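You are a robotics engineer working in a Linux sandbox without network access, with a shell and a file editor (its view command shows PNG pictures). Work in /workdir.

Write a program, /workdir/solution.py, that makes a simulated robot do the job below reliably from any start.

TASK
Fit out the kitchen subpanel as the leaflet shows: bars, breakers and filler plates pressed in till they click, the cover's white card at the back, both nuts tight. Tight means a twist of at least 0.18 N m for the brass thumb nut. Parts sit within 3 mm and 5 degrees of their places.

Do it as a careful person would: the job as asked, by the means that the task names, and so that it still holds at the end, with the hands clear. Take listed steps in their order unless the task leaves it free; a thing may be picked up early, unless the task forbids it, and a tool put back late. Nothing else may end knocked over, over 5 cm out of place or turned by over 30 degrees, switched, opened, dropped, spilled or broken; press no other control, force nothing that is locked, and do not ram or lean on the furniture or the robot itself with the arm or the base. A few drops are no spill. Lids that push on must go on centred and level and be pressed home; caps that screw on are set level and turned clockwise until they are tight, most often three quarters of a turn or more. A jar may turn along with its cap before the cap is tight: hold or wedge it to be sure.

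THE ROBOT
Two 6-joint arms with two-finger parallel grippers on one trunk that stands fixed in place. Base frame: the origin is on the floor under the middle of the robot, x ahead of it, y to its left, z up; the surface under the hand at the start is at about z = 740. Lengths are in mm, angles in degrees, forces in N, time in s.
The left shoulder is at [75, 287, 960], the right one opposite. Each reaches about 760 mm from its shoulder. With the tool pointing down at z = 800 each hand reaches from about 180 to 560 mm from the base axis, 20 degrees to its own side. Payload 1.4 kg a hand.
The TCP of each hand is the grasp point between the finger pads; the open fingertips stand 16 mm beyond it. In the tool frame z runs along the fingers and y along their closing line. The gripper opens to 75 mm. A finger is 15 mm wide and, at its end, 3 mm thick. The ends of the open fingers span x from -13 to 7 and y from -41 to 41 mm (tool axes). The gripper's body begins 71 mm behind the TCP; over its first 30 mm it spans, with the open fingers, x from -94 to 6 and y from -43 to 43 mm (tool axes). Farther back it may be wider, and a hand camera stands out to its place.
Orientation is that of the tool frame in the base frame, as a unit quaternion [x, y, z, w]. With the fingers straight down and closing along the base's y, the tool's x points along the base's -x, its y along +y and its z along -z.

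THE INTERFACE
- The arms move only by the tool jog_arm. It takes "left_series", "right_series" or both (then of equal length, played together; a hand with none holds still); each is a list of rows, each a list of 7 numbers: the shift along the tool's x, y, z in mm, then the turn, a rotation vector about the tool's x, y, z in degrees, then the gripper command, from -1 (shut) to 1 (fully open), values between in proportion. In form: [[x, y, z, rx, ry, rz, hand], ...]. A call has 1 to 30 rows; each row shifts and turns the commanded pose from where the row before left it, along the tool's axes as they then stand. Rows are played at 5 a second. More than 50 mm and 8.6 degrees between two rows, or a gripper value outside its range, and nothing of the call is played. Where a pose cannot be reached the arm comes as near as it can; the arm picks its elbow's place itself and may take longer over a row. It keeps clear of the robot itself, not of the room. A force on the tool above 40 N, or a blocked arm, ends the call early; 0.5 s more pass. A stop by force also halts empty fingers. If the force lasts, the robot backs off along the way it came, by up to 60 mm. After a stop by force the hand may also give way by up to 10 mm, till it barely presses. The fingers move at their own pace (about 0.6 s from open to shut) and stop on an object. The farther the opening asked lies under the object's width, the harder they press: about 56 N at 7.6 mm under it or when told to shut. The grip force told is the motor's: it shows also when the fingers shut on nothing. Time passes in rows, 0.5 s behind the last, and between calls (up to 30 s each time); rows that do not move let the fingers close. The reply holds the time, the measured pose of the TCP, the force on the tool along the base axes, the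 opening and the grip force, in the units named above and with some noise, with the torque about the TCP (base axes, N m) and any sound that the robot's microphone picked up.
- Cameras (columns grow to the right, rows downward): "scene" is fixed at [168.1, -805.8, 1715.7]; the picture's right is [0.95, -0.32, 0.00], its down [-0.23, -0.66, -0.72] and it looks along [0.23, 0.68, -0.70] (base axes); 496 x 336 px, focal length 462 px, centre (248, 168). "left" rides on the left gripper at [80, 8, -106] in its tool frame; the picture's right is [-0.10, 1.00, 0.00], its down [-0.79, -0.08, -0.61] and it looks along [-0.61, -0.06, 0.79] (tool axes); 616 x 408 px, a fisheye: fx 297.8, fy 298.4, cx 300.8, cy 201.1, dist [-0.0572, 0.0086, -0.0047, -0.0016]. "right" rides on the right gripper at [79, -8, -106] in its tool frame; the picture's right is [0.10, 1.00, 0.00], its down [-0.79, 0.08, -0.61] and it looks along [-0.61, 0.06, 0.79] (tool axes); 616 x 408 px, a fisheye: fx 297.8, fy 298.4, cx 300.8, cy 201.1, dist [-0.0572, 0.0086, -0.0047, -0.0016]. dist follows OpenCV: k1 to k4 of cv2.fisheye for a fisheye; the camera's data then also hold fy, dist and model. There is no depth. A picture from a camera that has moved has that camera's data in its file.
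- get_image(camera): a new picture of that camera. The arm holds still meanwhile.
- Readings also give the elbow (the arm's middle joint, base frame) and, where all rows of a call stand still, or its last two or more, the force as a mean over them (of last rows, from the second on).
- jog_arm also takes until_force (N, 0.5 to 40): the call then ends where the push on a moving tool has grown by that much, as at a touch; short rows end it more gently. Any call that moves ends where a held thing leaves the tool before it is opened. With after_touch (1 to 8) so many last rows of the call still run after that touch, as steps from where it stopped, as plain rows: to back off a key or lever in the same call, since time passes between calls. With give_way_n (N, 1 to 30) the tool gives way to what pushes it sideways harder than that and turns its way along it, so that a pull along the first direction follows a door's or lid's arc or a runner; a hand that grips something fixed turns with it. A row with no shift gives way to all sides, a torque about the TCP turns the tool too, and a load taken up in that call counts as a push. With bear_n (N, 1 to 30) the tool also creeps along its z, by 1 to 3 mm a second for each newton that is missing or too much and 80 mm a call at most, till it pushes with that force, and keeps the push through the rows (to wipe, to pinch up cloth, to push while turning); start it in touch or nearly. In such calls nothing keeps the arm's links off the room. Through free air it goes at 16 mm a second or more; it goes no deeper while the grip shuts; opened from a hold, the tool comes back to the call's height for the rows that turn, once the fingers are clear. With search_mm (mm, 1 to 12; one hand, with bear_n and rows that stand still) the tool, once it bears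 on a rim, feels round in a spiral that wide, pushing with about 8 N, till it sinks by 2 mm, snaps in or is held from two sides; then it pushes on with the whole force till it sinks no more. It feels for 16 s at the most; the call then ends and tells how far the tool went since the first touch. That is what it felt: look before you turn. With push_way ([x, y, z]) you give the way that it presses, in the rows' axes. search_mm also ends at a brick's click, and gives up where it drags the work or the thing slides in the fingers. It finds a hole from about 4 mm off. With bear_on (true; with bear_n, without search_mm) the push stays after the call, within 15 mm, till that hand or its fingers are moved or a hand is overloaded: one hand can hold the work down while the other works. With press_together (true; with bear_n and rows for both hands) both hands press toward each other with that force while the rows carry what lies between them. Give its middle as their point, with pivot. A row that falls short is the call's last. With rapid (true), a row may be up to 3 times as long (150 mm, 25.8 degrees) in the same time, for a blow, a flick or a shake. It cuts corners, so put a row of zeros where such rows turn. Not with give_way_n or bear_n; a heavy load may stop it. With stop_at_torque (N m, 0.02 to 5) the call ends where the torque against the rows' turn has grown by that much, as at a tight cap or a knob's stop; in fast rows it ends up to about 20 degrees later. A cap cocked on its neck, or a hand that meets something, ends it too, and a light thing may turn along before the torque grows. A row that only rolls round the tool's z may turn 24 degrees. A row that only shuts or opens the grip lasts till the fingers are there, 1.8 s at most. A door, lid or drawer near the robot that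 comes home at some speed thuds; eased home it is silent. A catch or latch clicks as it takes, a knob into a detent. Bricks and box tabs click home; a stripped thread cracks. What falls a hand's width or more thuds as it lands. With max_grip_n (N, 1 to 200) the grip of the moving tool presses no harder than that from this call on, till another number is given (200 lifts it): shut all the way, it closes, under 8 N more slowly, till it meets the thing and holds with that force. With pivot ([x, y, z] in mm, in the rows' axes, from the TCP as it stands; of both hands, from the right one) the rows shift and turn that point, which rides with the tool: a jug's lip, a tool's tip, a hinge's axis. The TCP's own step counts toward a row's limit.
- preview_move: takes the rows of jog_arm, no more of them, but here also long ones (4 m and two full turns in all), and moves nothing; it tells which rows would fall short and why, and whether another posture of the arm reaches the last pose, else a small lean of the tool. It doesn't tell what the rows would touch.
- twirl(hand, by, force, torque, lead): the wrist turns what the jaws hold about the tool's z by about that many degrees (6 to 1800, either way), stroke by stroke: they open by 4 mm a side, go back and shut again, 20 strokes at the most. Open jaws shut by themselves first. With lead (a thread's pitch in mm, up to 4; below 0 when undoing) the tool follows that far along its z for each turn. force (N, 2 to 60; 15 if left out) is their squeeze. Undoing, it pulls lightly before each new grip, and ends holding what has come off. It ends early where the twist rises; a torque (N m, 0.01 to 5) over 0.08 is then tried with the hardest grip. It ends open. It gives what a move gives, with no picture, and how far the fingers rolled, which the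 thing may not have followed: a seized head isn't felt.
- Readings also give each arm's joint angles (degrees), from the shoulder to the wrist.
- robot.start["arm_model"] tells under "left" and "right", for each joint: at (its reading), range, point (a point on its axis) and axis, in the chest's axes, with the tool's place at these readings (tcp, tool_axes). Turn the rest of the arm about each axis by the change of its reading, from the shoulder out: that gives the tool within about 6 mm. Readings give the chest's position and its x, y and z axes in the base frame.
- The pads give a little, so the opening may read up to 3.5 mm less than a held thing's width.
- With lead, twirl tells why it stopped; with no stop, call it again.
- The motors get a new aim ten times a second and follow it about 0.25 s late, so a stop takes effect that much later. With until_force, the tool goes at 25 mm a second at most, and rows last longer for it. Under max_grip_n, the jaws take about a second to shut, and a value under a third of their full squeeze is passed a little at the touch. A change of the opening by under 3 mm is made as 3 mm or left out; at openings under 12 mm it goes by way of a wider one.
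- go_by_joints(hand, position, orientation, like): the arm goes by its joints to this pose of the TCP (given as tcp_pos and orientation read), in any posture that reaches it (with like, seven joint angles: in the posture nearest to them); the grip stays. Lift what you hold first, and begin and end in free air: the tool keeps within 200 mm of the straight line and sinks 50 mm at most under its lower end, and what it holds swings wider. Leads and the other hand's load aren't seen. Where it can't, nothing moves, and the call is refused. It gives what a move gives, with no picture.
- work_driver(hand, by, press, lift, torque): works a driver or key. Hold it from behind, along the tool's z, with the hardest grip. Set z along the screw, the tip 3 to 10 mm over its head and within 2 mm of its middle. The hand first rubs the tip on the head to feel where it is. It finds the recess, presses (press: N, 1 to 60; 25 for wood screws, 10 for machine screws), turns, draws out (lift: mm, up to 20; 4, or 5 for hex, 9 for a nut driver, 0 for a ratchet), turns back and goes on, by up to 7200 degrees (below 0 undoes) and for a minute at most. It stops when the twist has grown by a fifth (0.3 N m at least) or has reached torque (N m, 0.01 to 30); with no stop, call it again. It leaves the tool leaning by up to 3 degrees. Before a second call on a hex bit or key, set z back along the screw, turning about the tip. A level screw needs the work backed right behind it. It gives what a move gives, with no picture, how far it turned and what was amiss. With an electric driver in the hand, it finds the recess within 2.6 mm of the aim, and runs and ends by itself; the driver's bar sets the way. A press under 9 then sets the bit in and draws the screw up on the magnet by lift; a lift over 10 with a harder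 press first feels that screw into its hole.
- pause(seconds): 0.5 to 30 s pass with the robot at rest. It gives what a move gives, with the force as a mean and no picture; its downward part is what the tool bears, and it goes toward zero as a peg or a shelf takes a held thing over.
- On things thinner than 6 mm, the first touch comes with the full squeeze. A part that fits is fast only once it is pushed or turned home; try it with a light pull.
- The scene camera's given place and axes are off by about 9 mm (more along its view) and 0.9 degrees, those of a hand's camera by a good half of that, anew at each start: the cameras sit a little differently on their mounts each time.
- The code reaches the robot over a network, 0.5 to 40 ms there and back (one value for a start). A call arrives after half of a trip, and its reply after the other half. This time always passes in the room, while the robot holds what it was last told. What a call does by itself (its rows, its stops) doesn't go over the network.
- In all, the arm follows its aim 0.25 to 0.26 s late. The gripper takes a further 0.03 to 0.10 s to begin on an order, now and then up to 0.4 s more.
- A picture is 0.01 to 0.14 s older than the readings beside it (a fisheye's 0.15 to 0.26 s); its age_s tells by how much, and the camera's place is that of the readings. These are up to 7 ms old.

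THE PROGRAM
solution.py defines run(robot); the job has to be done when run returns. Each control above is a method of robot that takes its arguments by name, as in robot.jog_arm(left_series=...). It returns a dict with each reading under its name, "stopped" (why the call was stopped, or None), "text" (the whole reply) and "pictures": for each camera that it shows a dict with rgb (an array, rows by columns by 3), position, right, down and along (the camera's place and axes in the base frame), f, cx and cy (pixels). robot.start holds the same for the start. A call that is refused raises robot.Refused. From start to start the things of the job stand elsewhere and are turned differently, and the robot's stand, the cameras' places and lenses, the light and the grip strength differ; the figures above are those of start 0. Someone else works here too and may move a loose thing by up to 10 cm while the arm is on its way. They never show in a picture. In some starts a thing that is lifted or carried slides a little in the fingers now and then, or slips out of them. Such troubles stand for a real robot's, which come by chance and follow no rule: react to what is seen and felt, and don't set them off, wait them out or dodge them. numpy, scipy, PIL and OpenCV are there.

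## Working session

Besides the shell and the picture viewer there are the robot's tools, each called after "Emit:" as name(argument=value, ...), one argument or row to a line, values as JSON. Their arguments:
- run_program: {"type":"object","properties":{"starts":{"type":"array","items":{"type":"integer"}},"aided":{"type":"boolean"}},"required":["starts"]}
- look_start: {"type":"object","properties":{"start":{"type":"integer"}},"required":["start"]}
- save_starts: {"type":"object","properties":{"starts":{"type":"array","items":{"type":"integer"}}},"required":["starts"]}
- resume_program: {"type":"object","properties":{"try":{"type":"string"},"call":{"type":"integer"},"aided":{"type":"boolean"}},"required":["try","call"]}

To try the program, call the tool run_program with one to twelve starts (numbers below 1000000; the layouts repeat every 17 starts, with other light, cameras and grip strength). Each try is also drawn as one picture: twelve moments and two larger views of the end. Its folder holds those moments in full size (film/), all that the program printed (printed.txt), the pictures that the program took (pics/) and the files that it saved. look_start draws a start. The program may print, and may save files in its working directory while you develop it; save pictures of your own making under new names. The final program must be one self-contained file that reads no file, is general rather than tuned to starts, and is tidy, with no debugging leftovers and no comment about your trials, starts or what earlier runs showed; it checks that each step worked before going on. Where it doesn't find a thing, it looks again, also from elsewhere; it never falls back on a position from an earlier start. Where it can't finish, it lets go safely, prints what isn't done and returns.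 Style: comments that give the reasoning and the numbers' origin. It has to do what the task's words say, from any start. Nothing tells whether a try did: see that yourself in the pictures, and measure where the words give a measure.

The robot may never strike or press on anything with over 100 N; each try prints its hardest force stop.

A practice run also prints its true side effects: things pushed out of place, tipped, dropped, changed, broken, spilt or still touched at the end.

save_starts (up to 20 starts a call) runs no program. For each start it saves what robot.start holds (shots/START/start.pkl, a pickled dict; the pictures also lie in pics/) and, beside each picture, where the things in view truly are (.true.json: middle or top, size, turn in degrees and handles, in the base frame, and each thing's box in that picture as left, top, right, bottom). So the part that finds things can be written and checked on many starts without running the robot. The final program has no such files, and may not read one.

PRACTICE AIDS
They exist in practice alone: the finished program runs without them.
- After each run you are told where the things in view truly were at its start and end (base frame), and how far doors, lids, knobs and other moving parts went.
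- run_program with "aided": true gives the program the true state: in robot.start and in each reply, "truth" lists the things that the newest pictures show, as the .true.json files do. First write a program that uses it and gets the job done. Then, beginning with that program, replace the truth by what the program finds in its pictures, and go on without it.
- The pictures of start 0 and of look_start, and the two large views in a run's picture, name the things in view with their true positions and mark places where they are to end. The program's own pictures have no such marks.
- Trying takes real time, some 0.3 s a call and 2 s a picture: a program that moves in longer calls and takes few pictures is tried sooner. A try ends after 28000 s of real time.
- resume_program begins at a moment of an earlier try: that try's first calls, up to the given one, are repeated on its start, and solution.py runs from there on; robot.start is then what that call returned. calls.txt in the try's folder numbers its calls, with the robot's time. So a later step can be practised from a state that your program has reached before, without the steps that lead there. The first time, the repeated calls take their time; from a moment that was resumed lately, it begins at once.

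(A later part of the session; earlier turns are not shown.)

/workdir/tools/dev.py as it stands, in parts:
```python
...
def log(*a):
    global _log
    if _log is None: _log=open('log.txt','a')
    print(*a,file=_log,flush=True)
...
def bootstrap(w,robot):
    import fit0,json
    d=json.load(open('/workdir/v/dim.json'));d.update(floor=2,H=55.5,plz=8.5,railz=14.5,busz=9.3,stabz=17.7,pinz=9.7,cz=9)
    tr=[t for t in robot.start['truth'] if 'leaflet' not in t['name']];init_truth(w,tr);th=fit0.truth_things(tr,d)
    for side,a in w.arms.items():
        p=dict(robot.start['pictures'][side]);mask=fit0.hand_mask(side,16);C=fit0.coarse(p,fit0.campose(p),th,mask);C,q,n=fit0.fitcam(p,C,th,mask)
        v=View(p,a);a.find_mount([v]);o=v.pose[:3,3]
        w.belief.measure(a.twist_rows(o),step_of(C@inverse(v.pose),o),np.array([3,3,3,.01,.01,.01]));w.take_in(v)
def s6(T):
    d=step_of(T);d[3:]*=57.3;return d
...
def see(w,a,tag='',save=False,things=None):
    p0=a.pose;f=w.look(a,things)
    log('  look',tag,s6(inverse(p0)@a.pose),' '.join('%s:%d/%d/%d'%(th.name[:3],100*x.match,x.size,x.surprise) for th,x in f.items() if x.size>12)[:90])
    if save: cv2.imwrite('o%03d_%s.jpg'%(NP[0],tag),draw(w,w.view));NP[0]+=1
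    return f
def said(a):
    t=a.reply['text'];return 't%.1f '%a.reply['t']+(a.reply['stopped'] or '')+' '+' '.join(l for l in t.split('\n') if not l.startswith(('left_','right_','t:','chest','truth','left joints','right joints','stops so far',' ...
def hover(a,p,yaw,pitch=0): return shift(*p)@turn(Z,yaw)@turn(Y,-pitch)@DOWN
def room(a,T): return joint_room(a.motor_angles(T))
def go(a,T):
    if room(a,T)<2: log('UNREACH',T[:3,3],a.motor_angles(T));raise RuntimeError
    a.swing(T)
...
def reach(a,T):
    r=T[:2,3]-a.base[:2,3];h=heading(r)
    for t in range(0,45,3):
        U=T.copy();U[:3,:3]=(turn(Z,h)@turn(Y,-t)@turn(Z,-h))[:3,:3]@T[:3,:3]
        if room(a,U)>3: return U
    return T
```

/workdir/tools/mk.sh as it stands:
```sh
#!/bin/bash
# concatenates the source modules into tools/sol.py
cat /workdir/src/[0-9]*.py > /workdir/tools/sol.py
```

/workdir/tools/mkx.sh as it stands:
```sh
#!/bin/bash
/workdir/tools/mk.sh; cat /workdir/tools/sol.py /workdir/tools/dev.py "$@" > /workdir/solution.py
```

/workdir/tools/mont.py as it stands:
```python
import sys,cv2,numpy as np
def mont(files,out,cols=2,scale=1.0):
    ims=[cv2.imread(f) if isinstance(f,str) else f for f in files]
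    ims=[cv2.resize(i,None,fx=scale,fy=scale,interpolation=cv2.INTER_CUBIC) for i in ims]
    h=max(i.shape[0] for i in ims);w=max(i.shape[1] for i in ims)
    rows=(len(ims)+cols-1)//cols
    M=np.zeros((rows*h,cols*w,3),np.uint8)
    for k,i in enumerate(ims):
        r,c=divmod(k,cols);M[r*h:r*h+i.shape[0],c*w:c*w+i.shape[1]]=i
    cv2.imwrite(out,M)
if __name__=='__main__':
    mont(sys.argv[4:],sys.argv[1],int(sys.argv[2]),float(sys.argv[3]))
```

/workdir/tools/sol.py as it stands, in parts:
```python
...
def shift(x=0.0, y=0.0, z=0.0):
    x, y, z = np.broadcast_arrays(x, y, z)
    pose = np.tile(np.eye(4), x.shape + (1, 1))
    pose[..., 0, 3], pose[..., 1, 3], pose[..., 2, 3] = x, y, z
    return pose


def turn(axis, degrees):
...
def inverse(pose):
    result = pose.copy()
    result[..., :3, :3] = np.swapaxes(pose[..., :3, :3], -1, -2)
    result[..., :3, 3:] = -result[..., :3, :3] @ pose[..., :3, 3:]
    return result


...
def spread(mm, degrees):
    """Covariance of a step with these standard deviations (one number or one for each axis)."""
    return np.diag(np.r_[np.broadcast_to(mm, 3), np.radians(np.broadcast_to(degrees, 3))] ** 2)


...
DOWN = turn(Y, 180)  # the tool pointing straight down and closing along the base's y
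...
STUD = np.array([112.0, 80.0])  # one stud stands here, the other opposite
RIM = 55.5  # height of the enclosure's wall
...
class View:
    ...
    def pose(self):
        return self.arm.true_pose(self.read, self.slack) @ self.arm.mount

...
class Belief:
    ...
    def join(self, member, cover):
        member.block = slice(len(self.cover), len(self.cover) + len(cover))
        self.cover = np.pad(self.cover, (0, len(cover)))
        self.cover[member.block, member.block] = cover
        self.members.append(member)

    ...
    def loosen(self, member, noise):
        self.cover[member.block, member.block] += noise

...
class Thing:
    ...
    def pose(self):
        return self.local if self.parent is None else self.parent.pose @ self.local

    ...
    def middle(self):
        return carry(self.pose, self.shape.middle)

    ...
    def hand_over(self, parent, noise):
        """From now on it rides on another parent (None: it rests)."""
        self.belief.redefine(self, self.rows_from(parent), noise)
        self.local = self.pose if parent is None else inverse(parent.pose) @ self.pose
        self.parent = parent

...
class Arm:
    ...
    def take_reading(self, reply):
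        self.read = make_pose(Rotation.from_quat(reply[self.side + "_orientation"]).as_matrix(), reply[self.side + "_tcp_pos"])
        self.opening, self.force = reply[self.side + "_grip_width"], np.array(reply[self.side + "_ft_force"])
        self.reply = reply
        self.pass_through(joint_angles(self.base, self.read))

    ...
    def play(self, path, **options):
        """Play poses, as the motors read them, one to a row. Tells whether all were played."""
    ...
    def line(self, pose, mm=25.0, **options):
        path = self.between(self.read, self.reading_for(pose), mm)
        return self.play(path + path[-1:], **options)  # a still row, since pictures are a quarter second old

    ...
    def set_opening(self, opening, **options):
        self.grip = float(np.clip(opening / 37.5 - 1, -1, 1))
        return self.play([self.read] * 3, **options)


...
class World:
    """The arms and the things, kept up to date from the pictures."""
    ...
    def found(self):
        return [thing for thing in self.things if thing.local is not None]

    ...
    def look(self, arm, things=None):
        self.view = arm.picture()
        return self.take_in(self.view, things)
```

```bash
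cd /workdir; cat runs/010_start10/log.txt | cut -c1-220; echo; cat runs/010_start27/log.txt | cut -c1-220
```

```text
room 22.59623642421929 39.18639003845223 [ 0.  0. -1.]
at grasp [-0.7  0.4 -0.3  0.1 -0.1 -0.1] [-1.3  0.   0.2] t21.6  
gripped 41.2 57.7
  look held [ 1.1 -0.2 -0.2  0.1  0.1 -0.6] enc:66/65/3 car:81/141/2 red:78/171/0 neu:60/96/1 bla:69/223/1 yel:71/84/1 blu:76/151/0 re
in hand [-0.2 -0.6 -0.3 -0.4  0.2 -0.2]
  look 35 [-0.2 -1.1  0.6  0.1 -0.1  0.4] enc:77/182/10 car:91/135/0 cov:81/396/0 red:77/170/7 bla:64/50/0 neu:70/100/2 gre:60/109/1
  look in [-0. -0.  0.  0. -0. -0.] enc:75/181/0 car:92/113/0 cov:80/421/0 red:77/151/0 bla:79/18/0 neu:61/83/0 gre:48/46/0 nu
0 [ 0.5 -0.9] [-0.  -1.9 13.5] -> [ 0.3 -0.2  1.  -0.  -0.1  0.4] [0.5 0.1 3.4] t34.7   | unl [ 0.  -0.3  2.8] [ 0.4 -0.2  1.1]
  look in [-0.  0.  0.  0.  0. -0.] enc:76/189/1 car:93/122/0 cov:77/403/2 red:77/147/3 bla:71/29/0 neu:63/88/0 gre:51/60/0 nu
1 [-1.8 -1.9] [-2.  -3.3 14.4] -> [-0.4 -4.7  6.9 -0.6 -0.8 -0.1] [0.7 0.  3.4] t41.1   | unl [0.1 0.5 3.3] [-0.4 -4.7  7. ]
2 [1.3 1.7] [-1.2  1.3  8.4] -> [ 0.5  0.6  1.4 -0.3  0.  -0.6] [-0.5  0.5  4.3] t47.8   | unl [-0.7 -0.4  2.8] [0.6 0.6 1.5]
3 [0.4 0.9] [ 1.2  2.3 13.8] -> [ 0.7  0.3  1.3  0.  -0.4  0.5] [-0.4  0.   2.8] t54.1   | unl [0.4 0.6 2.6] [0.8 0.3 1.3]
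4 [0.2 1.7] [ 2.5  1.6 15.8] -> [ 3.1  2.   9.2 -0.1 -0.9 -0.8] [-0.3 -0.9  5. ] t60.2   | unl [ 0.3 -0.9  3.6] [3.2 2.1 9.2]
5 [ 1.3 -2. ] [ 3.1 -0.  11.3] -> [ 4.1 -1.7  9.4 -0.  -0.3  0.9] [ 1.8 -1.3  4.5] t66.4   | unl [ 0.5 -0.2  2.3] [ 4.1 -1.7  9.5]
6 [ 1.4 -1.9] [ 1.4 -1.3 11.1] -> [ 0.2 -0.4  2.7 -0.   0.3 -1. ] [-0.4  0.1  1.4] t72.5   | unl [-0.6  1.1  1.5] [-0.1 -0.2  1.1]
7 [ 0.9 -1.3] [ 0.7 -1.8 13.8] -> [ 0.4 -0.3  2.6  0.1 -0.4  0.9] [-0.7  0.4  4.3] t78.7   | unl [0.2 0.2 1.5] [ 0.4 -0.4  2.7]
8 [1.5 0.2] [ 1.9 -1.4 11.8] -> [ 3.4 -2.2  9.3 -0.3 -0.4 -0.6] [ 2.3 -0.9  3.7] t84.8   | unl [ 1.4 -0.1  3.5] [ 3.6 -2.2  9.3]
9 [-0.8 -0.3] [ 0.6 -0.8 10.6] -> [ 0.  -0.1  1.4  0.  -0.1  0.8] [ 0.3 -0.1  3.3] t90.9   | unl [ 0.5 -0.3  3.5] [-0.  -0.1  1.5]
10 [-1.9 -1.5] [-2.4 -1.8 13.7] -> [-0.5 -3.7  6.9 -0.3 -0.5 -0.3] [-0.8  1.8  4.3] t97.1   | unl [1.7 0.  2.8] [-0.4 -3.7  7.1]
11 [0.7 0.6] [-1.3 -0.1  9.8] -> [ 0.6 -0.1  1.1 -0.2  0.  -0.1] [ 1.6 -0.6  3.8] t103.2   | unl [1.5 0.8 2.2] [ 0.5 -0.   1.2]
12 [ 0.5 -0.5] [ 0.3 -0.9 14.7] -> [ 0.7 -0.1  1.6  0.4 -0.2  0.5] [2.8 0.  1.2] t109.3   | unl [ 1.7 -1.2  3.7] [ 0.6 -0.   1.4]
13 [2.  1.9] [ 3.1  0.3 15.5] -> [ 4.1 -0.   9.3 -0.6 -0.6 -0.7] [ 0.9 -0.6  5.6] t115.5   | unl [ 1.3 -1.4  3.1] [ 4.2 -0.   9.4]
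14 [0.7 0.6] [-1.3  0.2 10.1] -> [ 0.3 -0.   1.4  0.2  0.2  0.9] [-2.4  0.4  4.6] t121.6   | unl [0.2 0.5 2.3] [-0.1 -0.4  1.4]
15 [ 0.8 -0.4] [-0.9 -0.3 13.6] -> [ 0.4  0.1  1.9 -0.1 -0.3  0.2] [-2.3  0.4  0.1] t127.8   | unl [-1.  -0.1  1.2] [0.3 0.1 1.1]
16 [-1.5  0.9] [ 0.8 -0.1 14.8] -> [ 0.1  0.2  1.2 -0.1 -0.5 -0.4] [2.  0.  4.3] t133.9   | unl [-0.4  0.8  3. ] [0.2 0.2 1.1]
17 [ 0.1 -0.8] [-0.1 -0.4 12.9] -> [ 0.1 -0.4  1.2 -0.2 -0.2  0.5] [0.6 0.6 3.8] t140.1   | unl [-0.1  0.1  2.6] [ 0.2 -0.4  1.3]
18 [-0.1  1.6] [ 0.7  0.3 14.8] -> [ 0.5  0.6  1.4 -0.3 -0.3 -0.8] [ 0.5 -0.2  2.8] t146.3   | unl [-0.2  0.1  2.1] [0.7 0.7 1.4]
19 [ 1.7 -0.6] [ 1.7 -0.3 11.4] -> [ 0.8 -0.1  1.1 -0.   0.1  0.3] [-0.2  0.   3.7] t152.4   | unl [-0.6 -0.4  2.1] [ 0.8 -0.1  1.1]
20 [ 0.3 -0.7] [ 2.  -1.4 14.2] -> [ 1.  -0.5  4.3  0.  -0.3 -0.9] [-0.6  0.7  2.4] t158.5   | unl [-0.4  0.4  1.6] [ 1.  -0.5  4.3]
21 [ 0.4 -0.6] [ 1.6 -0.3 11. ] -> [ 3.8 -1.7  9.4 -0.1 -0.4  1. ] [ 3.5 -0.8  3.6] t164.7   | unl [0.  0.1 2.7] [ 3.9 -1.6  9.4]
22 [-0.4  1.6] [0.4 0.6 9.5] -> [ 0.3  0.4  1.3 -0.1  0.  -0.6] [ 0.6 -0.2  3.1] t170.8   | unl [0.5 0.7 2.6] [0.2 0.5 1.2]
23 [-1.1  0.5] [-0.5  0.5 14.8] -> [ 0.3  0.1  1.2 -0.1 -0.5  0.7] [ 1.7 -0.4  2.7] t177.0   | unl [ 1.1 -0.7  2.1] [0.3 0.2 1.2]
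24 [-1.7  1.3] [-1.   1.2 12.7] -> [-0.   0.3  1.1 -0.2 -0.2  0.3] [0.7 0.  2.8] t183.1   | unl [0.3 0.8 1.9] [0.  0.3 1.2]
25 [ 1.1 -1. ] [ 0.7  0.1 14. ] -> [ 0.   0.2  1.5  0.  -0.2 -0.4] [1.6 0.7 4.4] t189.2   | unl [0.  0.7 2.4] [0.  0.1 1.5]
try [ 0.   0.2  1.4 -0.4 -0.4  0.8]
 press [ 0.7 -0.1 -0.1 -0.4 -0.6  0.7] [ 1.9  0.1 22.9] t197.9  heard: snap
 unl [ 1.1 -0.2  0.4 -0.4 -0.7  0.7] [-0.5 -0.7  5.4]
moved at opening [-0.2 -2.3 -0.5  0.7  0.1 -0.1]
  look end [ 0.5 -0.3 -0.4  0.2  0.1 -0. ] enc:79/185/3 car:89/140/0 cov:78/391/3 red:78/167/11 bla:66/59/2 neu:72/107/3 gre:63/137/4
[ 0.3  0.1  0.4 -0.2 -0.3  0.8]

room 24.424260127358444 45.634148163195256 [ 0.5  0.  -0.9]
at grasp [-0.2 -0.4  0.4  0.  -0.1 -0.1] [ 0.3 -0.5 -0.6] t21.0  
gripped 14.7 58.0
  look held [ 2.2 -0.4 -0.7  0.1  0.3  0. ] car:87/78/6 neu:56/85/1 red:73/155/9 gre:62/176/0 bla:76/116/1 yel:70/155/1 blu:72/178/1 r
in hand [ 1.5  0.3  0.9  1.5  0.9 -0.4]
  look 35 [ 0.6 -0.8  0.3  0.1 -0.   0.6] enc:70/210/10 cov:79/437/7 neu:47/86/3 nut:57/12/0
  look in [ 0. -0.  0. -0. -0. -0.] enc:70/233/0 cov:73/393/0 neu:48/87/5
0 [ 0.4 -0.6] [ 1.8 -0.8 11.3] -> [ 4.  -1.4  9.9 -0.4 -0.4  0.3] [-2.6  0.   6.8] t33.8   | unl [-1.9 -0.3  3.7] [ 4.1 -1.4 10.1]
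  look in [ 0.  -0.2 -0.1  0.   0.   0. ] enc:72/228/32 cov:74/357/3 neu:22/76/0
1 [-1.3 -1.4] [-1.9 -1.  11.1] -> [ 0.2 -1.3  6.5  0.3 -0.   0.2] [-1.8 -0.3  5.4] t39.9   | unl [-0.7  0.3  4.1] [ 0.5 -1.8  6.6]
2 [0.9 1.2] [-0.6  0.9 12.6] -> [ 0.   0.1  4.6 -0.3  0.  -0.5] [-3.6 -0.7  5.1] t46.1   | unl [-1.6 -0.6  3.8] [0.1 0.1 4.6]
3 [0.3 0.6] [ 1.3  0.7 13.7] -> [ 1.6  1.  10.1 -0.  -0.3  0.7] [-1.6  0.6  6.6] t52.0   | unl [-0.6 -1.   2.9] [ 1.6  1.  10.1]
4 [0.1 1.2] [-2.5  1.9 10.7] -> [ 0.3  0.3  4.3 -0.2  0.1 -0.8] [-2.8 -1.6  6.2] t58.0   | unl [-1.1 -1.5  4.2] [0.4 0.5 4.3]
5 [ 0.9 -1.4] [-2.1  1.2 12.6] -> [ 0.2 -0.1  4.1  0.1  0.   0.1] [-3.8 -0.3  7. ] t64.0   | unl [-2.4 -0.7  2.9] [ 0.5 -0.1  4.3]
6 [ 1.  -1.3] [ 0.5  0.4 14.3] -> [ 5.3 -1.6 10.  -0.2 -0.9  0.3] [-0.1  1.5  4.9] t69.9   | unl [-1.   0.2  4.1] [ 5.6 -1.9 10. ]
7 [ 0.6 -0.9] [-0.9  0.6 10.9] -> [ 0.4  0.2  4.2  0.3 -0.1 -0.4] [-2.6 -1.1  7.6] t75.9   | unl [-3.6 -1.   4.6] [0.6 0.1 4.5]
8 [1.  0.1] [-2.7  0.2 11.8] -> [ 0.6 -1.5  6.8 -0.6  0.2  0.6] [-2.2 -1.1  6.9] t81.8   | unl [-1.2 -0.2  4.3] [ 0.7 -1.5  6.9]
9 [-0.6 -0.2] [-0.7 -0.  13.4] -> [ 0.3 -0.1  4.3  0.3 -0.4 -0.7] [-2.2 -0.4  5.5] t87.7   | unl [-2.5 -0.5  4.1] [0.4 0.2 4.4]
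10 [-1.3 -1.1] [-3.2  0.7 14.2] -> [ 1.  -1.2  7.3 -0.7 -0.3  0.7] [-2.2  0.3  5.7] t93.7   | unl [-1.6  0.5  3.8] [ 1.2 -1.   7.4]
11 [0.5 0.4] [-0.6  0.7 12.8] -> [ 0.9  0.2  5.3  0.1 -0.5 -0.2] [-2.1 -0.5  4.4] t99.6   | unl [-1.5  0.1  3.2] [0.8 0.2 5.3]
12 [ 0.3 -0.3] [-0.8  0.1 12.3] -> [ 0.4  0.2  5.4 -0.1  0.3  0.5] [-3.1 -0.1  4.4] t105.6   | unl [-1.6  0.1  3.3] [0.4 0.6 5.4]
13 [1.4 1.3] [ 0.   0.4 11.9] -> [ 0.6  0.2  4.6  0.  -0.2 -0.6] [-3.  -1.4  6.6] t111.5   | unl [-2.5 -2.   4.1] [0.6 0.2 4.6]
14 [0.5 0.4] [-1.4  1.9 11.7] -> [ 0.4  0.2  4.8 -0.2  0.1  0.2] [-1.8 -1.7  5. ] t117.4   | unl [-1.8 -0.6  3.9] [0.3 0.2 4.8]
15 [ 0.5 -0.3] [ 0.7  0.3 13.2] -> [ 5.2 -0.8 10.2  0.2 -1.  -0.7] [-2.3 -0.3  5.7] t123.4   | unl [-2.5  0.1  3.7] [ 5.4 -0.9 10.4]
16 [-1.   0.6] [-1.2  0.6 10.2] -> [ 0.7  0.3  4.5 -0.4 -0.2  0.4] [-3.2 -0.4  6.6] t129.3   | unl [-1.3 -1.4  4.6] [0.5 0.4 4.6]
17 [ 0.1 -0.5] [-1.7  0.6 11.8] -> [ 0.4 -0.1  4.6  0.8  0.1 -0.4] [-3.   0.   6.3] t135.3   | unl [-2.   0.3  4.3] [0.6 0.1 4.7]
18 [-0.   1.1] [-3.4  1.3 11.1] -> [ 0.5  0.2  4.6 -0.4 -0.1  0.1] [-2.2 -0.5  5.5] t141.2   | unl [-1.8 -1.6  3.7] [0.6 0.1 4.7]
19 [ 1.2 -0.4] [-2.9  1.9 12. ] -> [ 0.3  0.   4.4  0.3  0.2 -0.1] [-3.7 -0.6  7.2] t147.1   | unl [-2.8 -0.2  4.3] [0.4 0.3 4.5]
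20 [ 0.2 -0.5] [-2.7  2.4 11.2] -> [ 0.1  0.3  4.2 -0.   0.3  0.3] [-2.  -0.6  7.9] t153.1   | unl [-0.9 -1.3  4.3] [0.1 0.3 4.3]
21 [ 0.3 -0.5] [-2.4  1.1 10.5] -> [ 0.4  0.   4.4  0.2 -0.1 -0.4] [-3.  -1.1  6.8] t159.0   | unl [-0.3  0.   3.9] [0.5 0.  4.4]
22 [-0.3  1.1] [-1.3  1.3 13. ] -> [ 0.2  0.1  8.9 -0.5  0.   0.4] [-2.9 -1.2  5.8] t164.9   | unl [-1.9  0.   2.5] [0.2 0.2 8.9]
23 [-0.8  0.3] [-4.   2.6 11.3] -> [ 0.5  0.1  4.6  0.2 -0.3 -0.7] [-3.2 -1.3  6.3] t170.8   | unl [-2.2 -1.   4.1] [0.6 0.1 4.7]
24 [-1.2  0.9] [-1.4  1.3 12.8] -> [ 0.9  1.5 10.  -0.5 -0.4  1. ] [-2.9 -0.8  6.5] t176.8   | unl [-0.7 -0.9  3.8] [ 0.9  1.5 10.1]
25 [ 0.8 -0.7] [-1.1  1.  10.6] -> [ 0.4  0.   4.2  0.2 -0.1 -0. ] [-3.5 -0.3  7.3] t182.7   | unl [-2.8 -0.1  5.3] [0.5 0.2 4.3]
try [ 0.3  0.1  4.3  0.1 -0.1  0. ]
 press [ 0.3 -0.   3.   0.4 -0.4 -0. ] [-13.5  -4.   27.8] t191.0  heard: snap
 unl [ 0.4 -0.1  3.6  0.4 -0.4 -0. ] [-2.1 -0.7  3.4]
moved at opening [ 0.1 -0.4  1.9  0.1 -0.2 -0. ]
  look end [ 0.1 -0.8 -0.1  0.1  0.  -0.2] enc:73/234/3 car:82/18/0 cov:76/435/2 neu:41/103/4 nut:89/23/3
[ 0.1  0.3  2.  -0.2  1.   0.5]
```

View /workdir/runs/010_start27/film.png

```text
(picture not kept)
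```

```bash
cd /workdir
ls runs/010_start27 runs/010_start27/film; ls v | head -80
```

```text
runs/010_start27:
calls.txt
film
film.png
log.txt
o000_held.jpg
o001_35.jpg
o002_in.jpg
o003_in.jpg
o004_end.jpg
pics
printed.txt
solution.py

runs/010_start27/film:
00_0s.png
01_20s.png
02_34s.png
03_52s.png
04_70s.png
05_82s.png
06_100s.png
07_112s.png
08_132s.png
09_159s.png
10_177s.png
11_196s.png
a.png
b.png
c.png
cams.pkl
col.pkl
dim.json
finger.pkl
poses.pkl
```

```bash
cd /workdir; cat > tools/x4.py <<'E'
def pick(w,a,th,G,op,close=0,up=105):
    T=lambda h:shift(z=h)@th.pose@G
    a.grip=op/37.5-1;go(a,reach(a,T(110)));w.look(a);a.line(reach(a,T(35)));w.look(a);a.line(T(3));a.line(T(0));log('at grasp',s6(inverse(T(0))@a.pose),a.force,said(a))
    a.set_opening(close);log('gripped',a.opening,a.reply[a.side+'_grip_force'])
    th.hand_over(a,spread(1.5,2.5))
def bear(a,f,n=6,**k):
    a.play([a.read]*n,bear_n=f,push_way=(a.pose[:3,:3].T@[0,0,-1]).tolist(),**k)
def best(a,th,Gs,S):
    G=max(Gs,key=lambda G:min(room(a,th.pose@G),room(a,S@G),6)+G[2,2]*-10);log('room',room(a,th.pose@G),room(a,S@G),G[:3,:3]);return G
def run(robot):
    S0=int(os.getcwd().split('start')[-1]);w=World(robot);bootstrap(w,robot);a,R=w.arms['left'],w.arms['right'];E=w.enclosure;C=w.cover
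    go(R,hover(R,(300,-350,950),0))
    for p,yaw,pit in (((400,250,930),0,0),((380,100,900),-60,10),((420,300,880),60,0),((420,500,900),40,15)):
        go(a,hover(a,p,yaw,pit));w.look(a)
    near=lambda x,y:min(w.found(),key=lambda t:np.hypot(*(t.middle[:2]-(x,y))))
    S=shift(z=RIM)
    Gs=[shift(-120,0,20)@turn(Z,k+(90 if S0==10 else 0))@DOWN@turn(Y,t) for k in (0,180) for t in (0,10,-10,20,-20)]
    G=best(a,C,Gs,E.pose@S)
    pick(w,a,C,G,45)
    p0=a.pose
    for h in (10,20,35,60,100):
        a.line(reach(a,shift(z=h)@p0),10);w.belief.loosen(C,spread(2,2));see(w,a,'lift%d'%h,1);log(h,'in hand',s6(G@C.local),'z',C.middle,C.pose[:3,2]*57.3,a.force,a.reply['left_torque'],a.opening,said(a))
    T=lambda h,off=(0,0):E.pose@shift(*off,h)@S@inverse(C.local)
    rel=lambda:s6(inverse(E.pose@S)@C.pose)
    go(a,reach(a,T(55)));w.belief.loosen(C,spread(1,1));see(w,a,'over',1);log(rel(),s6(G@C.local));a.line(T(25));see(w,a,'over',1);log(rel())
    for k in range(5):
        a.line(T(20));w.look(a);a.line(T(19));w.look(a);log('try',rel());bear(a,6,10);w.belief.loosen(C,spread(1,1));see(w,a,'in',1);log(' bear',rel(),a.force,said(a));bear(a,1,6)
        if rel()[2]<3: break
        a.line(T(25,rel()[:2]))
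    p=a.pose;a.set_opening(a.opening+16);log('moved at opening',s6(inverse(p)@a.pose));C.hand_over(E,spread(1,1));a.line(shift(z=60)@a.pose);see(w,a,'end',1);log(rel())
    # nut
    N=near(613,112);S=shift(*-STUD,RIM+2.5)
    Gs=[shift(z=17+abs(t)/10)@turn(Z,k)@DOWN@turn(Y,t) for k in range(0,360,15) for t in (0,10,-10,20,-20,30,-30,35,-35)]
    G=max(Gs,key=lambda G:min(room(a,N.pose@G),6)+G[2,2]*-10);log(room(a,N.pose@G),G)
    pick(w,a,N,G,45);a.line(shift(z=25)@a.pose);a.line(reach(a,shift(-40,20,90)@a.pose));see(w,a,'nut',1);log('in hand',s6(G@N.local))
    S=max((S@turn(Z,k) for k in range(0,360,15)),key=lambda S:room(a,E.pose@S@inverse(N.local)))
    T=lambda h,off=(0,0):E.pose@shift(*off,h)@S@inverse(N.local)
    rel=lambda:s6(inverse(E.pose@S)@N.pose)
    go(a,reach(a,T(60)));w.look(a);a.line(T(25));see(w,a,'nut',1);a.line(T(17));w.look(a);a.line(T(17));w.look(a);log('try',rel());bear(a,4,8);see(w,a,'nutin',1);log(' bear',rel(),a.force,said(a));bear(a,1,6)
    a.set_opening(a.opening+16);N.hand_over(E,spread(1,1));a.line(shift(z=40)@a.pose);see(w,a,'nutoff',1);log(rel())
    G=max((shift(z=20)@turn(Z,k)@DOWN for k in range(0,360,15)),key=lambda G:room(a,N.pose@G))
    go(a,shift(z=30)@N.pose@G);w.look(a);a.line(shift(z=3)@N.pose@G);w.look(a);a.line(N.pose@G);see(w,a,'nutgrip',1)
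    for k in range(4):
        a.take_reading(robot.twirl(hand='left',by=720,force=15,torque=.3,lead=1));log('twirl',said(a),a.pose[:3,3],a.reply['left_torque']);w.belief.loosen(N,spread(1,1));see(w,a,'twirl',1);log(rel())
    a.line(shift(z=50)@a.pose)
E
tools/mkx.sh tools/x4.py
```

```text
(no output)
```

Emit:
run_program(
  starts=[10,27],
  aided=true,
)

```text
start 10: the program ran to its end; ended at 399 s after 95 calls; force stops 0; side effects: none; picture: runs/011_start10/film.png
truly, at the start (base frame, mm): subpanel enclosure middle [441.0, 292.0, 775.0], turned 24.0 degrees; subpanel cover middle [464.0, 626.0, 753.0], turned 97.0 degrees; black double breaker middle [345.0, 73.0, 782.0], turned -90.0 degrees; red single breaker middle [455.0, 83.0, 782.0], turned -90.0 degrees; red single breaker middle [345.0, -50.0, 782.0], turned -90.0 degrees; yellow single breaker middle [455.0, -23.0, 782.0], turned -90.0 degrees; blue single breaker middle [345.0, 5.0, 782.0], turned -90.0 degrees; green single breaker middle [455.0, 30.0, 782.0], turned -90.0 degrees; blue single breaker middle [345.0, -105.0, 782.0], turned -90.0 degrees; white neutral bar middle [530.0, 32.0, 761.0], turned -90.0 degrees; green ground bar middle [632.0, -57.0, 751.0], turned 52.0 degrees; white filler plate middle [447.0, -70.0, 756.0], turned -90.0 degrees; white filler plate middle [464.0, -125.0, 756.0], turned -99.0 degrees; brass thumb nut middle [523.0, -110.0, 757.0], turned -90.0 degrees; brass thumb nut middle [613.0, 112.0, 748.0], turned -174.0 degrees; breaker carrier middle [440.0, -15.0, 748.0], turned -90.0 degrees
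truly, at the end (base frame, mm): subpanel enclosure middle [443.0, 292.0, 775.0], turned 23.0 degrees; subpanel cover middle [444.0, 292.0, 808.0], turned 23.0 degrees; black double breaker middle [345.0, 73.0, 782.0], turned -90.0 degrees; red single breaker middle [455.0, 83.0, 782.0], turned -90.0 degrees; red single breaker middle [345.0, -50.0, 782.0], turned -90.0 degrees; yellow single breaker middle [455.0, -23.0, 782.0], turned -90.0 degrees; blue single breaker middle [345.0, 5.0, 782.0], turned -90.0 degrees; green single breaker middle [455.0, 30.0, 782.0], turned -90.0 degrees; blue single breaker middle [345.0, -105.0, 782.0], turned -90.0 degrees; white neutral bar middle [530.0, 32.0, 761.0], turned -90.0 degrees; green ground bar middle [632.0, -57.0, 751.0], turned 52.0 degrees; white filler plate middle [447.0, -70.0, 756.0], turned -90.0 degrees; white filler plate middle [464.0, -125.0, 756.0], turned -99.0 degrees; brass thumb nut middle [523.0, -110.0, 757.0], turned -90.0 degrees; brass thumb nut middle [371.0, 175.0, 811.0], turned -11.0 degrees; breaker carrier middle [440.0, -15.0, 748.0], turned -90.0 degrees

start 27: the program ran to its end; ended at 339 s after 79 calls; force stops 1, the hardest at 40 N; side effects: none; picture: runs/011_start27/film.png
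truly, at the start (base frame, mm): subpanel enclosure middle [441.0, 292.0, 775.0], turned 24.0 degrees; subpanel cover middle [463.0, 626.0, 753.0], turned 97.0 degrees; black double breaker middle [345.0, 73.0, 782.0], turned -90.0 degrees; red single breaker middle [455.0, 83.0, 782.0], turned -90.0 degrees; red single breaker middle [345.0, -50.0, 782.0], turned -90.0 degrees; yellow single breaker middle [455.0, -23.0, 782.0], turned -90.0 degrees; blue single breaker middle [345.0, 5.0, 782.0], turned -90.0 degrees; green single breaker middle [455.0, 30.0, 782.0], turned -90.0 degrees; blue single breaker middle [345.0, -105.0, 782.0], turned -90.0 degrees; white neutral bar middle [530.0, 32.0, 761.0], turned -90.0 degrees; green ground bar middle [632.0, -57.0, 751.0], turned 52.0 degrees; white filler plate middle [447.0, -70.0, 756.0], turned -90.0 degrees; white filler plate middle [464.0, -125.0, 756.0], turned -99.0 degrees; brass thumb nut middle [523.0, -110.0, 757.0], turned -90.0 degrees; brass thumb nut middle [613.0, 112.0, 748.0], turned -174.0 degrees; breaker carrier middle [440.0, -15.0, 748.0], turned -90.0 degrees
truly, at the end (base frame, mm): subpanel enclosure middle [441.0, 292.0, 775.0], turned 24.0 degrees; subpanel cover middle [535.0, 663.0, 753.0], turned 100.0 degrees; black double breaker middle [345.0, 73.0, 782.0], turned -90.0 degrees; red single breaker middle [455.0, 83.0, 782.0], turned -90.0 degrees; red single breaker middle [345.0, -50.0, 782.0], turned -90.0 degrees; yellow single breaker middle [455.0, -23.0, 782.0], turned -90.0 degrees; blue single breaker middle [345.0, 5.0, 782.0], turned -90.0 degrees; green single breaker middle [455.0, 30.0, 782.0], turned -90.0 degrees; blue single breaker middle [345.0, -105.0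, 782.0], turned -90.0 degrees; white neutral bar middle [530.0, 32.0, 761.0], turned -90.0 degrees; green ground bar middle [632.0, -57.0, 751.0], turned 52.0 degrees; white filler plate middle [447.0, -70.0, 756.0], turned -90.0 degrees; white filler plate middle [464.0, -125.0, 756.0], turned -99.0 degrees; brass thumb nut middle [523.0, -110.0, 757.0], turned -90.0 degrees; brass thumb nut middle [613.0, 112.0, 748.0], turned -174.0 degrees; breaker carrier middle [440.0, -15.0, 748.0], turned -90.0 degrees
```

```bash
cd /workdir; cat runs/011_start10/log.txt | cut -c1-330; echo; head -22 runs/011_start27/log.txt | cut -c1-250
```

```text
room 19.130245409783253 46.09949667514454 [[ 0.  1. -0.]
 [ 1. -0. -0.]
 [-0.  0. -1.]]
at grasp [-0.1  1.5 -0.3 -0.  -0.1 -0.1] [-2.5 -0.5  0.4] t19.4  
gripped 20.2 58.4
  look lift10 [ 0.5 -0.9  1.2  0.   0.1 -0.7] cov:80/440/1 enc:59/236/12
10 in hand [-0.3 -1.2  1.1 -0.   0.2 -0.7] z [462.5 628.9 753.8] [ 0.2 -0.1 57.3] [ 0.2  0.8 -3.1] [0.03, -0.01, -0.01] 20.2 t21.9  
  look lift20 [ 0.6 -1.2  0.3  0.3  0.1  0.4] cov:72/437/0 enc:62/256/15
20 in hand [-0.3 -1.7  0.5 -0.2  0.3 -0.7] z [461.2 622.6 760.2] [ 0.6  2.  57.3] [ 4.9  2.9 -5. ] [-0.26, -0.04, 0.06] 20.2 t23.5  
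  look lift35 [ 1.6 -0.5  1.5  0.2  0.4  0. ] cov:74/445/0 enc:64/280/15
35 in hand [-0.5 -1.6 -0.2 -0.   0.6 -0.7] z [465.2 624.6 783.2] [-0.1  2.1 57.3] [ 9.3  3.3 -5. ] [-0.44, 0.01, 0.03] 20.2 t25.1  
  look lift60 [ 1.7 -0.3  1.9  0.2  0.4 -0.3] cov:74/452/0 enc:68/285/23 nut:60/12/2
60 in hand [-1.2 -2.3 -1.4 -0.   1.4 -0.8] z [464.3 628.5 809.2] [-0.1  1.4 57.3] [ 9.3  4.5 -3.9] [-0.57, -0.06, 0.02] 20.2 t26.6  
  look lift100 [ 1.1 -1.4  1.1  0.2  0.3 -0.2] cov:83/457/0 enc:69/264/17 car:90/21/2 nut:71/33/1
100 in hand [-0.7 -1.3 -2.8  0.1  1.8 -0.6] z [465.  627.6 853.3] [-2.8  0.3 57.2] [ 2.1  2.1 -4.3] [-0.54, -0.03, 0.01] 20.2 t28.6  
  look over [-0.1 -1.2  0.7  0.2  0.1  0.3] cov:74/428/0 enc:54/64/3
[-7.5  9.4 38.6  2.9  2.3 -0.8] [-1.3 -1.2 -3.  -0.2  2.1 -0.7]
  look over [ 0.4  0.4  0.7  0.   0.1 -0.4] cov:74/427/48 enc:52/59/6 car:83/27/1
[ 2.   2.9 28.5  0.3 -0.4  0.7]
try [-0.3  0.5 17.   0.1  0.3  0.1]
  look in [-0.   0.1  0.  -0.  -0.   0. ] cov:71/424/3 enc:40/55/0 car:81/23/0
 bear [ 1.9 -1.6 13.7 -1.2  0.4  0.1] [-0.6  0.3  2.9] t37.8  
try [-0.3 -1.5 19.2  0.   0.  -0.5]
  look in [ 0.4  0.3  0.1 -0.   0.1 -0. ] cov:70/427/0 enc:47/55/1 car:86/22/0
 bear [ 3.8 -2.8 16.8 -0.3 -0.8 -0.4] [-2.4 -0.7  2.4] t45.5  
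try [-1.5 -0.2 17.7 -0.1  0.4 -0.2]
  look in [-0.1  0.1 -0.  -0.  -0.   0.1] cov:72/433/0 enc:42/55/0 car:71/12/0
 bear [ 0.2  0.5  0.  -0.1 -0.1 -0.4] [-1.6 -1.   2.1] t53.1  
moved at opening [-1.7  6.6 -1.2 -1.4 -0.1 -0.2]
  look end [-0.1  0.8 -0.4 -0.1 -0.1  0.2] cov:81/468/41 enc:46/40/6 car:81/65/2 bla:89/26/1 red:58/46/1 nut:72/35/1
[ 0.8 -0.3  0.4 -0.  -0.  -0.4]
11.175031117439488 [[ 0.4 -0.9 -0.2  0. ]
 [-0.8 -0.5  0.4  0. ]
 [-0.5  0.  -0.9 20. ]
 [ 0.   0.   0.   1. ]]
at grasp [-3.1  3.2  0.1 -0.2 -0.3  0.1] [ 6.  -2.5 -0.7] t64.7  
gripped 24.4 58.2
  look nut [ 0.1 -0.1  0.1  0.   0.  -0. ] car:15/147/0 neu:9/82/0 red:3/166/1 gre:10/126/3 yel:7/112/0 blu:10/42/2 red:12/89/3 blu:2
in hand [-0.1  0.8  0.  -1.5 -1.  -0. ]
  look nut [ 0.2 -0.4 -0.5  0.   0.1 -0.6] cov:86/206/8 enc:49/19/0 car:83/158/3 bla:73/92/0 red:70/170/0 neu:60/82/0 gre:71/73/2 blu
try [-0.3  0.1 16.8  0.1 -0.4 -0.3]
  look nutin [ 0.2  0.5 -0.2 -0.1  0.  -0.1] cov:81/196/2 enc:43/50/1 car:81/114/0 bla:75/94/1 red:64/138/0 neu:59/74/0 gre:67/35/0 blu
 bear [ 0.5 -0.6  7.  -0.1 -0.4 -0.3] [0.5 0.1 3.6] t77.4  
  look nutoff [-0.2  0.4 -0.5 -0.1 -0.   0.1] cov:84/165/0 car:86/178/0 bla:73/163/2 red:67/189/0 neu:65/85/0 gre:69/80/1 blu:76/82/1 ye
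[ 0.1  0.5  6.3 -0.5 -1.  -0.9]
  look nutgrip [-1.2 -0.2  0.   0.  -0.1  0.1] cov:85/207/9 enc:26/21/0 car:80/121/1 bla:40/49/0 red:70/146/0 neu:69/92/0 nut:38/44/0
twirl t162.6  fingers rolled: 83.0 strokes: 4 [369.4 175.1 821.3] [0.0, -0.01, 0.0]
  look twirl [ 1.7 -0.5 -0.2 -0.   0.1  0.2] cov:76/269/24 enc:56/91/0 car:84/111/4 red:73/209/4 neu:68/106/1 bla:66/87/2 gre:72/156/0 
[-0.1 -0.5  6.8 -0.3 -0.8 -0.9]
twirl t240.4  fingers rolled: 14.0 strokes: 3 [370.  176.7 820. ] [0.03, -0.01, 0.02]
  look twirl [-1.1 -0.4  0.1  0.1 -0.  -0.3] cov:78/245/9 enc:54/83/0 car:86/110/1 red:70/205/1 bla:58/45/0 neu:71/122/0 gre:70/154/0 y
[-0.5 -1.3  7.6 -1.2 -0.5 -0.4]
twirl t319.4  fingers rolled: 71.0 strokes: 3 [370.1 175.2 816.7] [0.0, -0.02, 0.03]
  look twirl [ 0.9  0.1  0.2 -0.1 -0.   0.2] cov:75/279/6 enc:59/97/0 car:80/107/0 red:70/208/3 neu:69/72/2 bla:69/91/0 gre:73/156/0 bl
[-0.7 -0.5  6.9 -1.2  0.4 -0.7]
twirl t397.4  fingers rolled: 14.0 strokes: 3 [371.5 177.  816.7] [-0.08, -0.07, -0.01]
  look twirl [-2.6 -0.6 -0.1  0.1 -0.1 -0.5] cov:77/247/44 enc:49/90/11 car:63/106/1 red:71/208/8 neu:69/122/7 bla:57/61/0 gre:70/154/1
[ 0.2 -1.2  7.  -1.6  2.2 -0.6]

room 28.49520531982548 45.38013312348873 [[-1.  0.  0.]
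 [ 0.  1.  0.]
 [-0.  0. -1.]]
at grasp [-0.2 -1.4 -1.7  0.2 -0.  -0. ] [ 2.6  1.8 -0.7] t19.1  
gripped 0.0 39.1
  look lift10 [-0.1 -0.5 -0.3  0.1 -0.  -0. ] enc:79/22/0 cov:3/294/0
10 in hand [ 0.   1.6 -0.3  0.1  0.   0.3] z [461.2 626.1 756.9] [ 0.6  0.1 57.3] [ 0.6  0.8 -0.4] [0.0, 0.02, -0.02] 0.0 t21.5  
  look lift20 [-0.3 -0.6 -0.4  0.1 -0.  -0.1] enc:79/19/1 cov:25/304/6
20 in hand [ 0.   1.6 -0.3  0.1  0.   0.3] z [463.5 627.4 774.3] [-0.  -0.2 57.3] [ 0.   0.  -0.5] [0.01, 0.01, 0.0] 0.0 t22.8  
  look lift35 [-0.1 -0.5 -0.3  0.1 -0.  -0. ] enc:78/20/1 cov:24/321/4
35 in hand [ 0.   1.7 -0.3  0.1  0.   0.3] z [463.1 627.2 787.8] [ 0.1 -0.2 57.3] [-0.2 -0.1 -0.2] [0.0, 0.02, 0.03] 0.0 t24.1  
  look lift60 [-0.3 -0.6 -0.3  0.1 -0.1 -0. ] enc:77/17/1 cov:29/325/2
60 in hand [-0.   1.7 -0.3  0.1  0.   0.3] z [462.4 627.1 813.8] [ 0.1 -0.2 57.3] [-0.7 -0.1 -0.5] [-0.03, -0.01, 0.0] 0.0 t25.7  
  look lift100 [ 0.3 -0.2 -0.1  0.   0.   0. ] cov:25/281/9 enc:66/12/0
100 in hand [-0.   1.7 -0.3  0.1  0.   0.3] z [464.3 628.  851.7] [ 0.2  0.3 57.3] [ 2.1  1.  -0.4] [0.0, -0.01, 0.0] 0.0 t27.4  
  look over [ 0.9  0.2 -0.1  0.1  0.2  0.5] cov:13/237/2 enc:66/137/5 car:87/145/3 bla:68/226/1 blu:70/81/0 red:74/155/1 neu:65/68/2 g
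[-2.  -1.5 56.5 -0.  -0.1 -0.5] [-0.   1.5 -0.4  0.2 -0.   0.3]
  look over [ 0.6  0.9  0.4 -0.1  0.2 -0.6] cov:23/207/9 enc:72/136/8 car:86/154/0 bla:66/220/1 blu:95/12/0 red:67/193/1 neu:64/54/1 g
[-0.2  0.6 26.9 -0.  -0.2  0.4]
try [ 0.5  1.2 18.9  0.   0.1  0.3]
  look in [ 0.9 -0.3 -0.4 -0.   0.1 -0. ] cov:24/207/15 enc:72/197/7 car:80/117/2 bla:61/134/2 red:69/205/1 neu:67/41/0 gre:62/130/0
 bear [ -0.4   1.6 -11.   -0.   -0.1   0.6] [0.3 0.  1.9] t37.0  
```

View /workdir/runs/011_start10/film.png

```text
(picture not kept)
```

```bash
cd /workdir; tail -14 runs/011_start10/calls.txt | cut -c1-400; ls runs/011_start10; cd runs/011_start10; python ../../tools/mont.py /workdir/v/a.png 2 0.55 o0*_nutin.jpg o0*_nutoff.jpg o0*nutgrip.jpg o0*twirl.jpg
```

```text
82 84.4 s get_image
83 85.8 s jog_arm
84 85.8 s get_image
85 86.9 s jog_arm
86 86.9 s get_image
87 162.6 s twirl
88 162.6 s get_image
89 240.4 s twirl
90 240.4 s get_image
91 319.4 s twirl
92 319.4 s get_image
93 397.4 s twirl
94 397.4 s get_image
95 399.1 s jog_arm
calls.txt
film
film.png
log.txt
o000_lift10.jpg
o001_lift20.jpg
o002_lift35.jpg
o003_lift60.jpg
o004_lift100.jpg
o005_over.jpg
o006_over.jpg
o007_in.jpg
o008_in.jpg
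o009_in.jpg
o010_end.jpg
o011_nut.jpg
o012_nut.jpg
o013_nutin.jpg
o014_nutoff.jpg
o015_nutgrip.jpg
o016_twirl.jpg
o017_twirl.jpg
o018_twirl.jpg
o019_twirl.jpg
pics
printed.txt
solution.py
```

View /workdir/v/a.png

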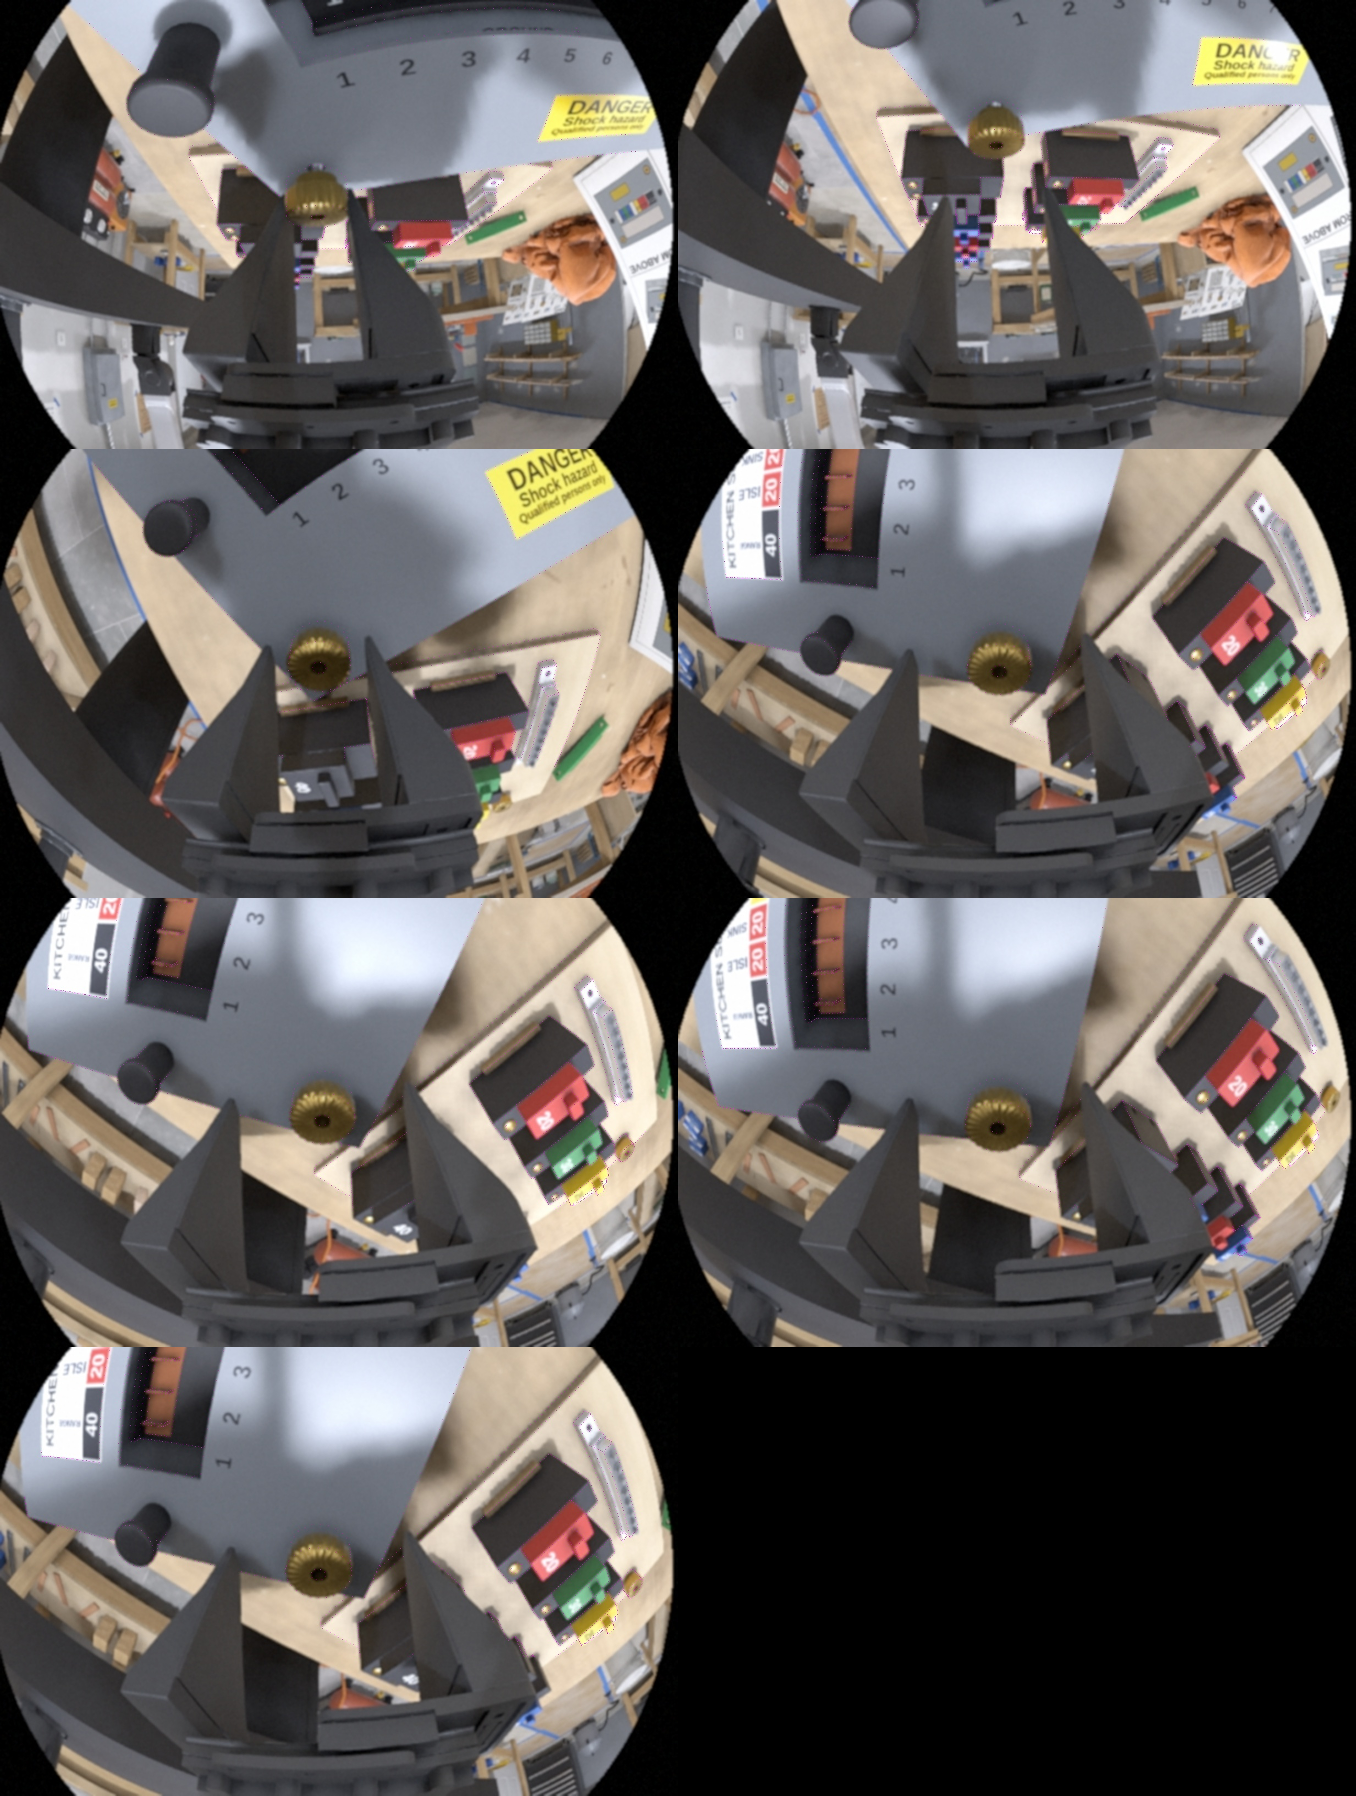

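```bash
cd /workdir; cat > solution.py <<'E'
import numpy as np,cv2
def run(robot):
    f=open('log.txt','w')
    def show(tag,r,full=False):
        t=r['text'] if full else ' '.join(l for l in r['text'].split('\n') if not l.startswith(('left_','right_','t:','chest','truth','left joints','right joints','stops so far')))
        print(tag,'t',r['t'],r['left_tcp_pos'],'J6',r['left_joint angles'][-1],'F',r['left_ft_force'],'T',r['left_torque'],r['left_grip_width'],r['left_grip_force'],t,file=f,flush=True)
    def pic(n): cv2.imwrite(n+'.jpg',robot.get_image(camera='left')['pictures']['left']['rgb'][...,::-1])
    J=lambda rows,**k:robot.jog_arm(left_series=rows,**k)
    show('start',robot.start)
    for s in range(8):
        show('back',J([[0,0,0,0,0,-20,.1]]*(3 if s==0 else 6)+[[0,0,0,0,0,0,.1]]))
        pic('b%d'%s)
        show('shut',J([[0,0,0,0,0,0,-1]]*2))
        for k in range(4):
            show(' roll',J([[0,0,0,0,0,10,-1]]*3+[[0,0,0,0,0,0,-1]]*2,bear_n=4))
        pic('r%d'%s)
        show('unl',J([[0,0,0,0,0,0,-1]]*3,bear_n=1))
        show('open',J([[0,0,0,0,0,0,.1]]*2))
    show('tw',robot.twirl(hand='left',by=360),True)
    pic('tw')
E
```

```text
(no output)
```

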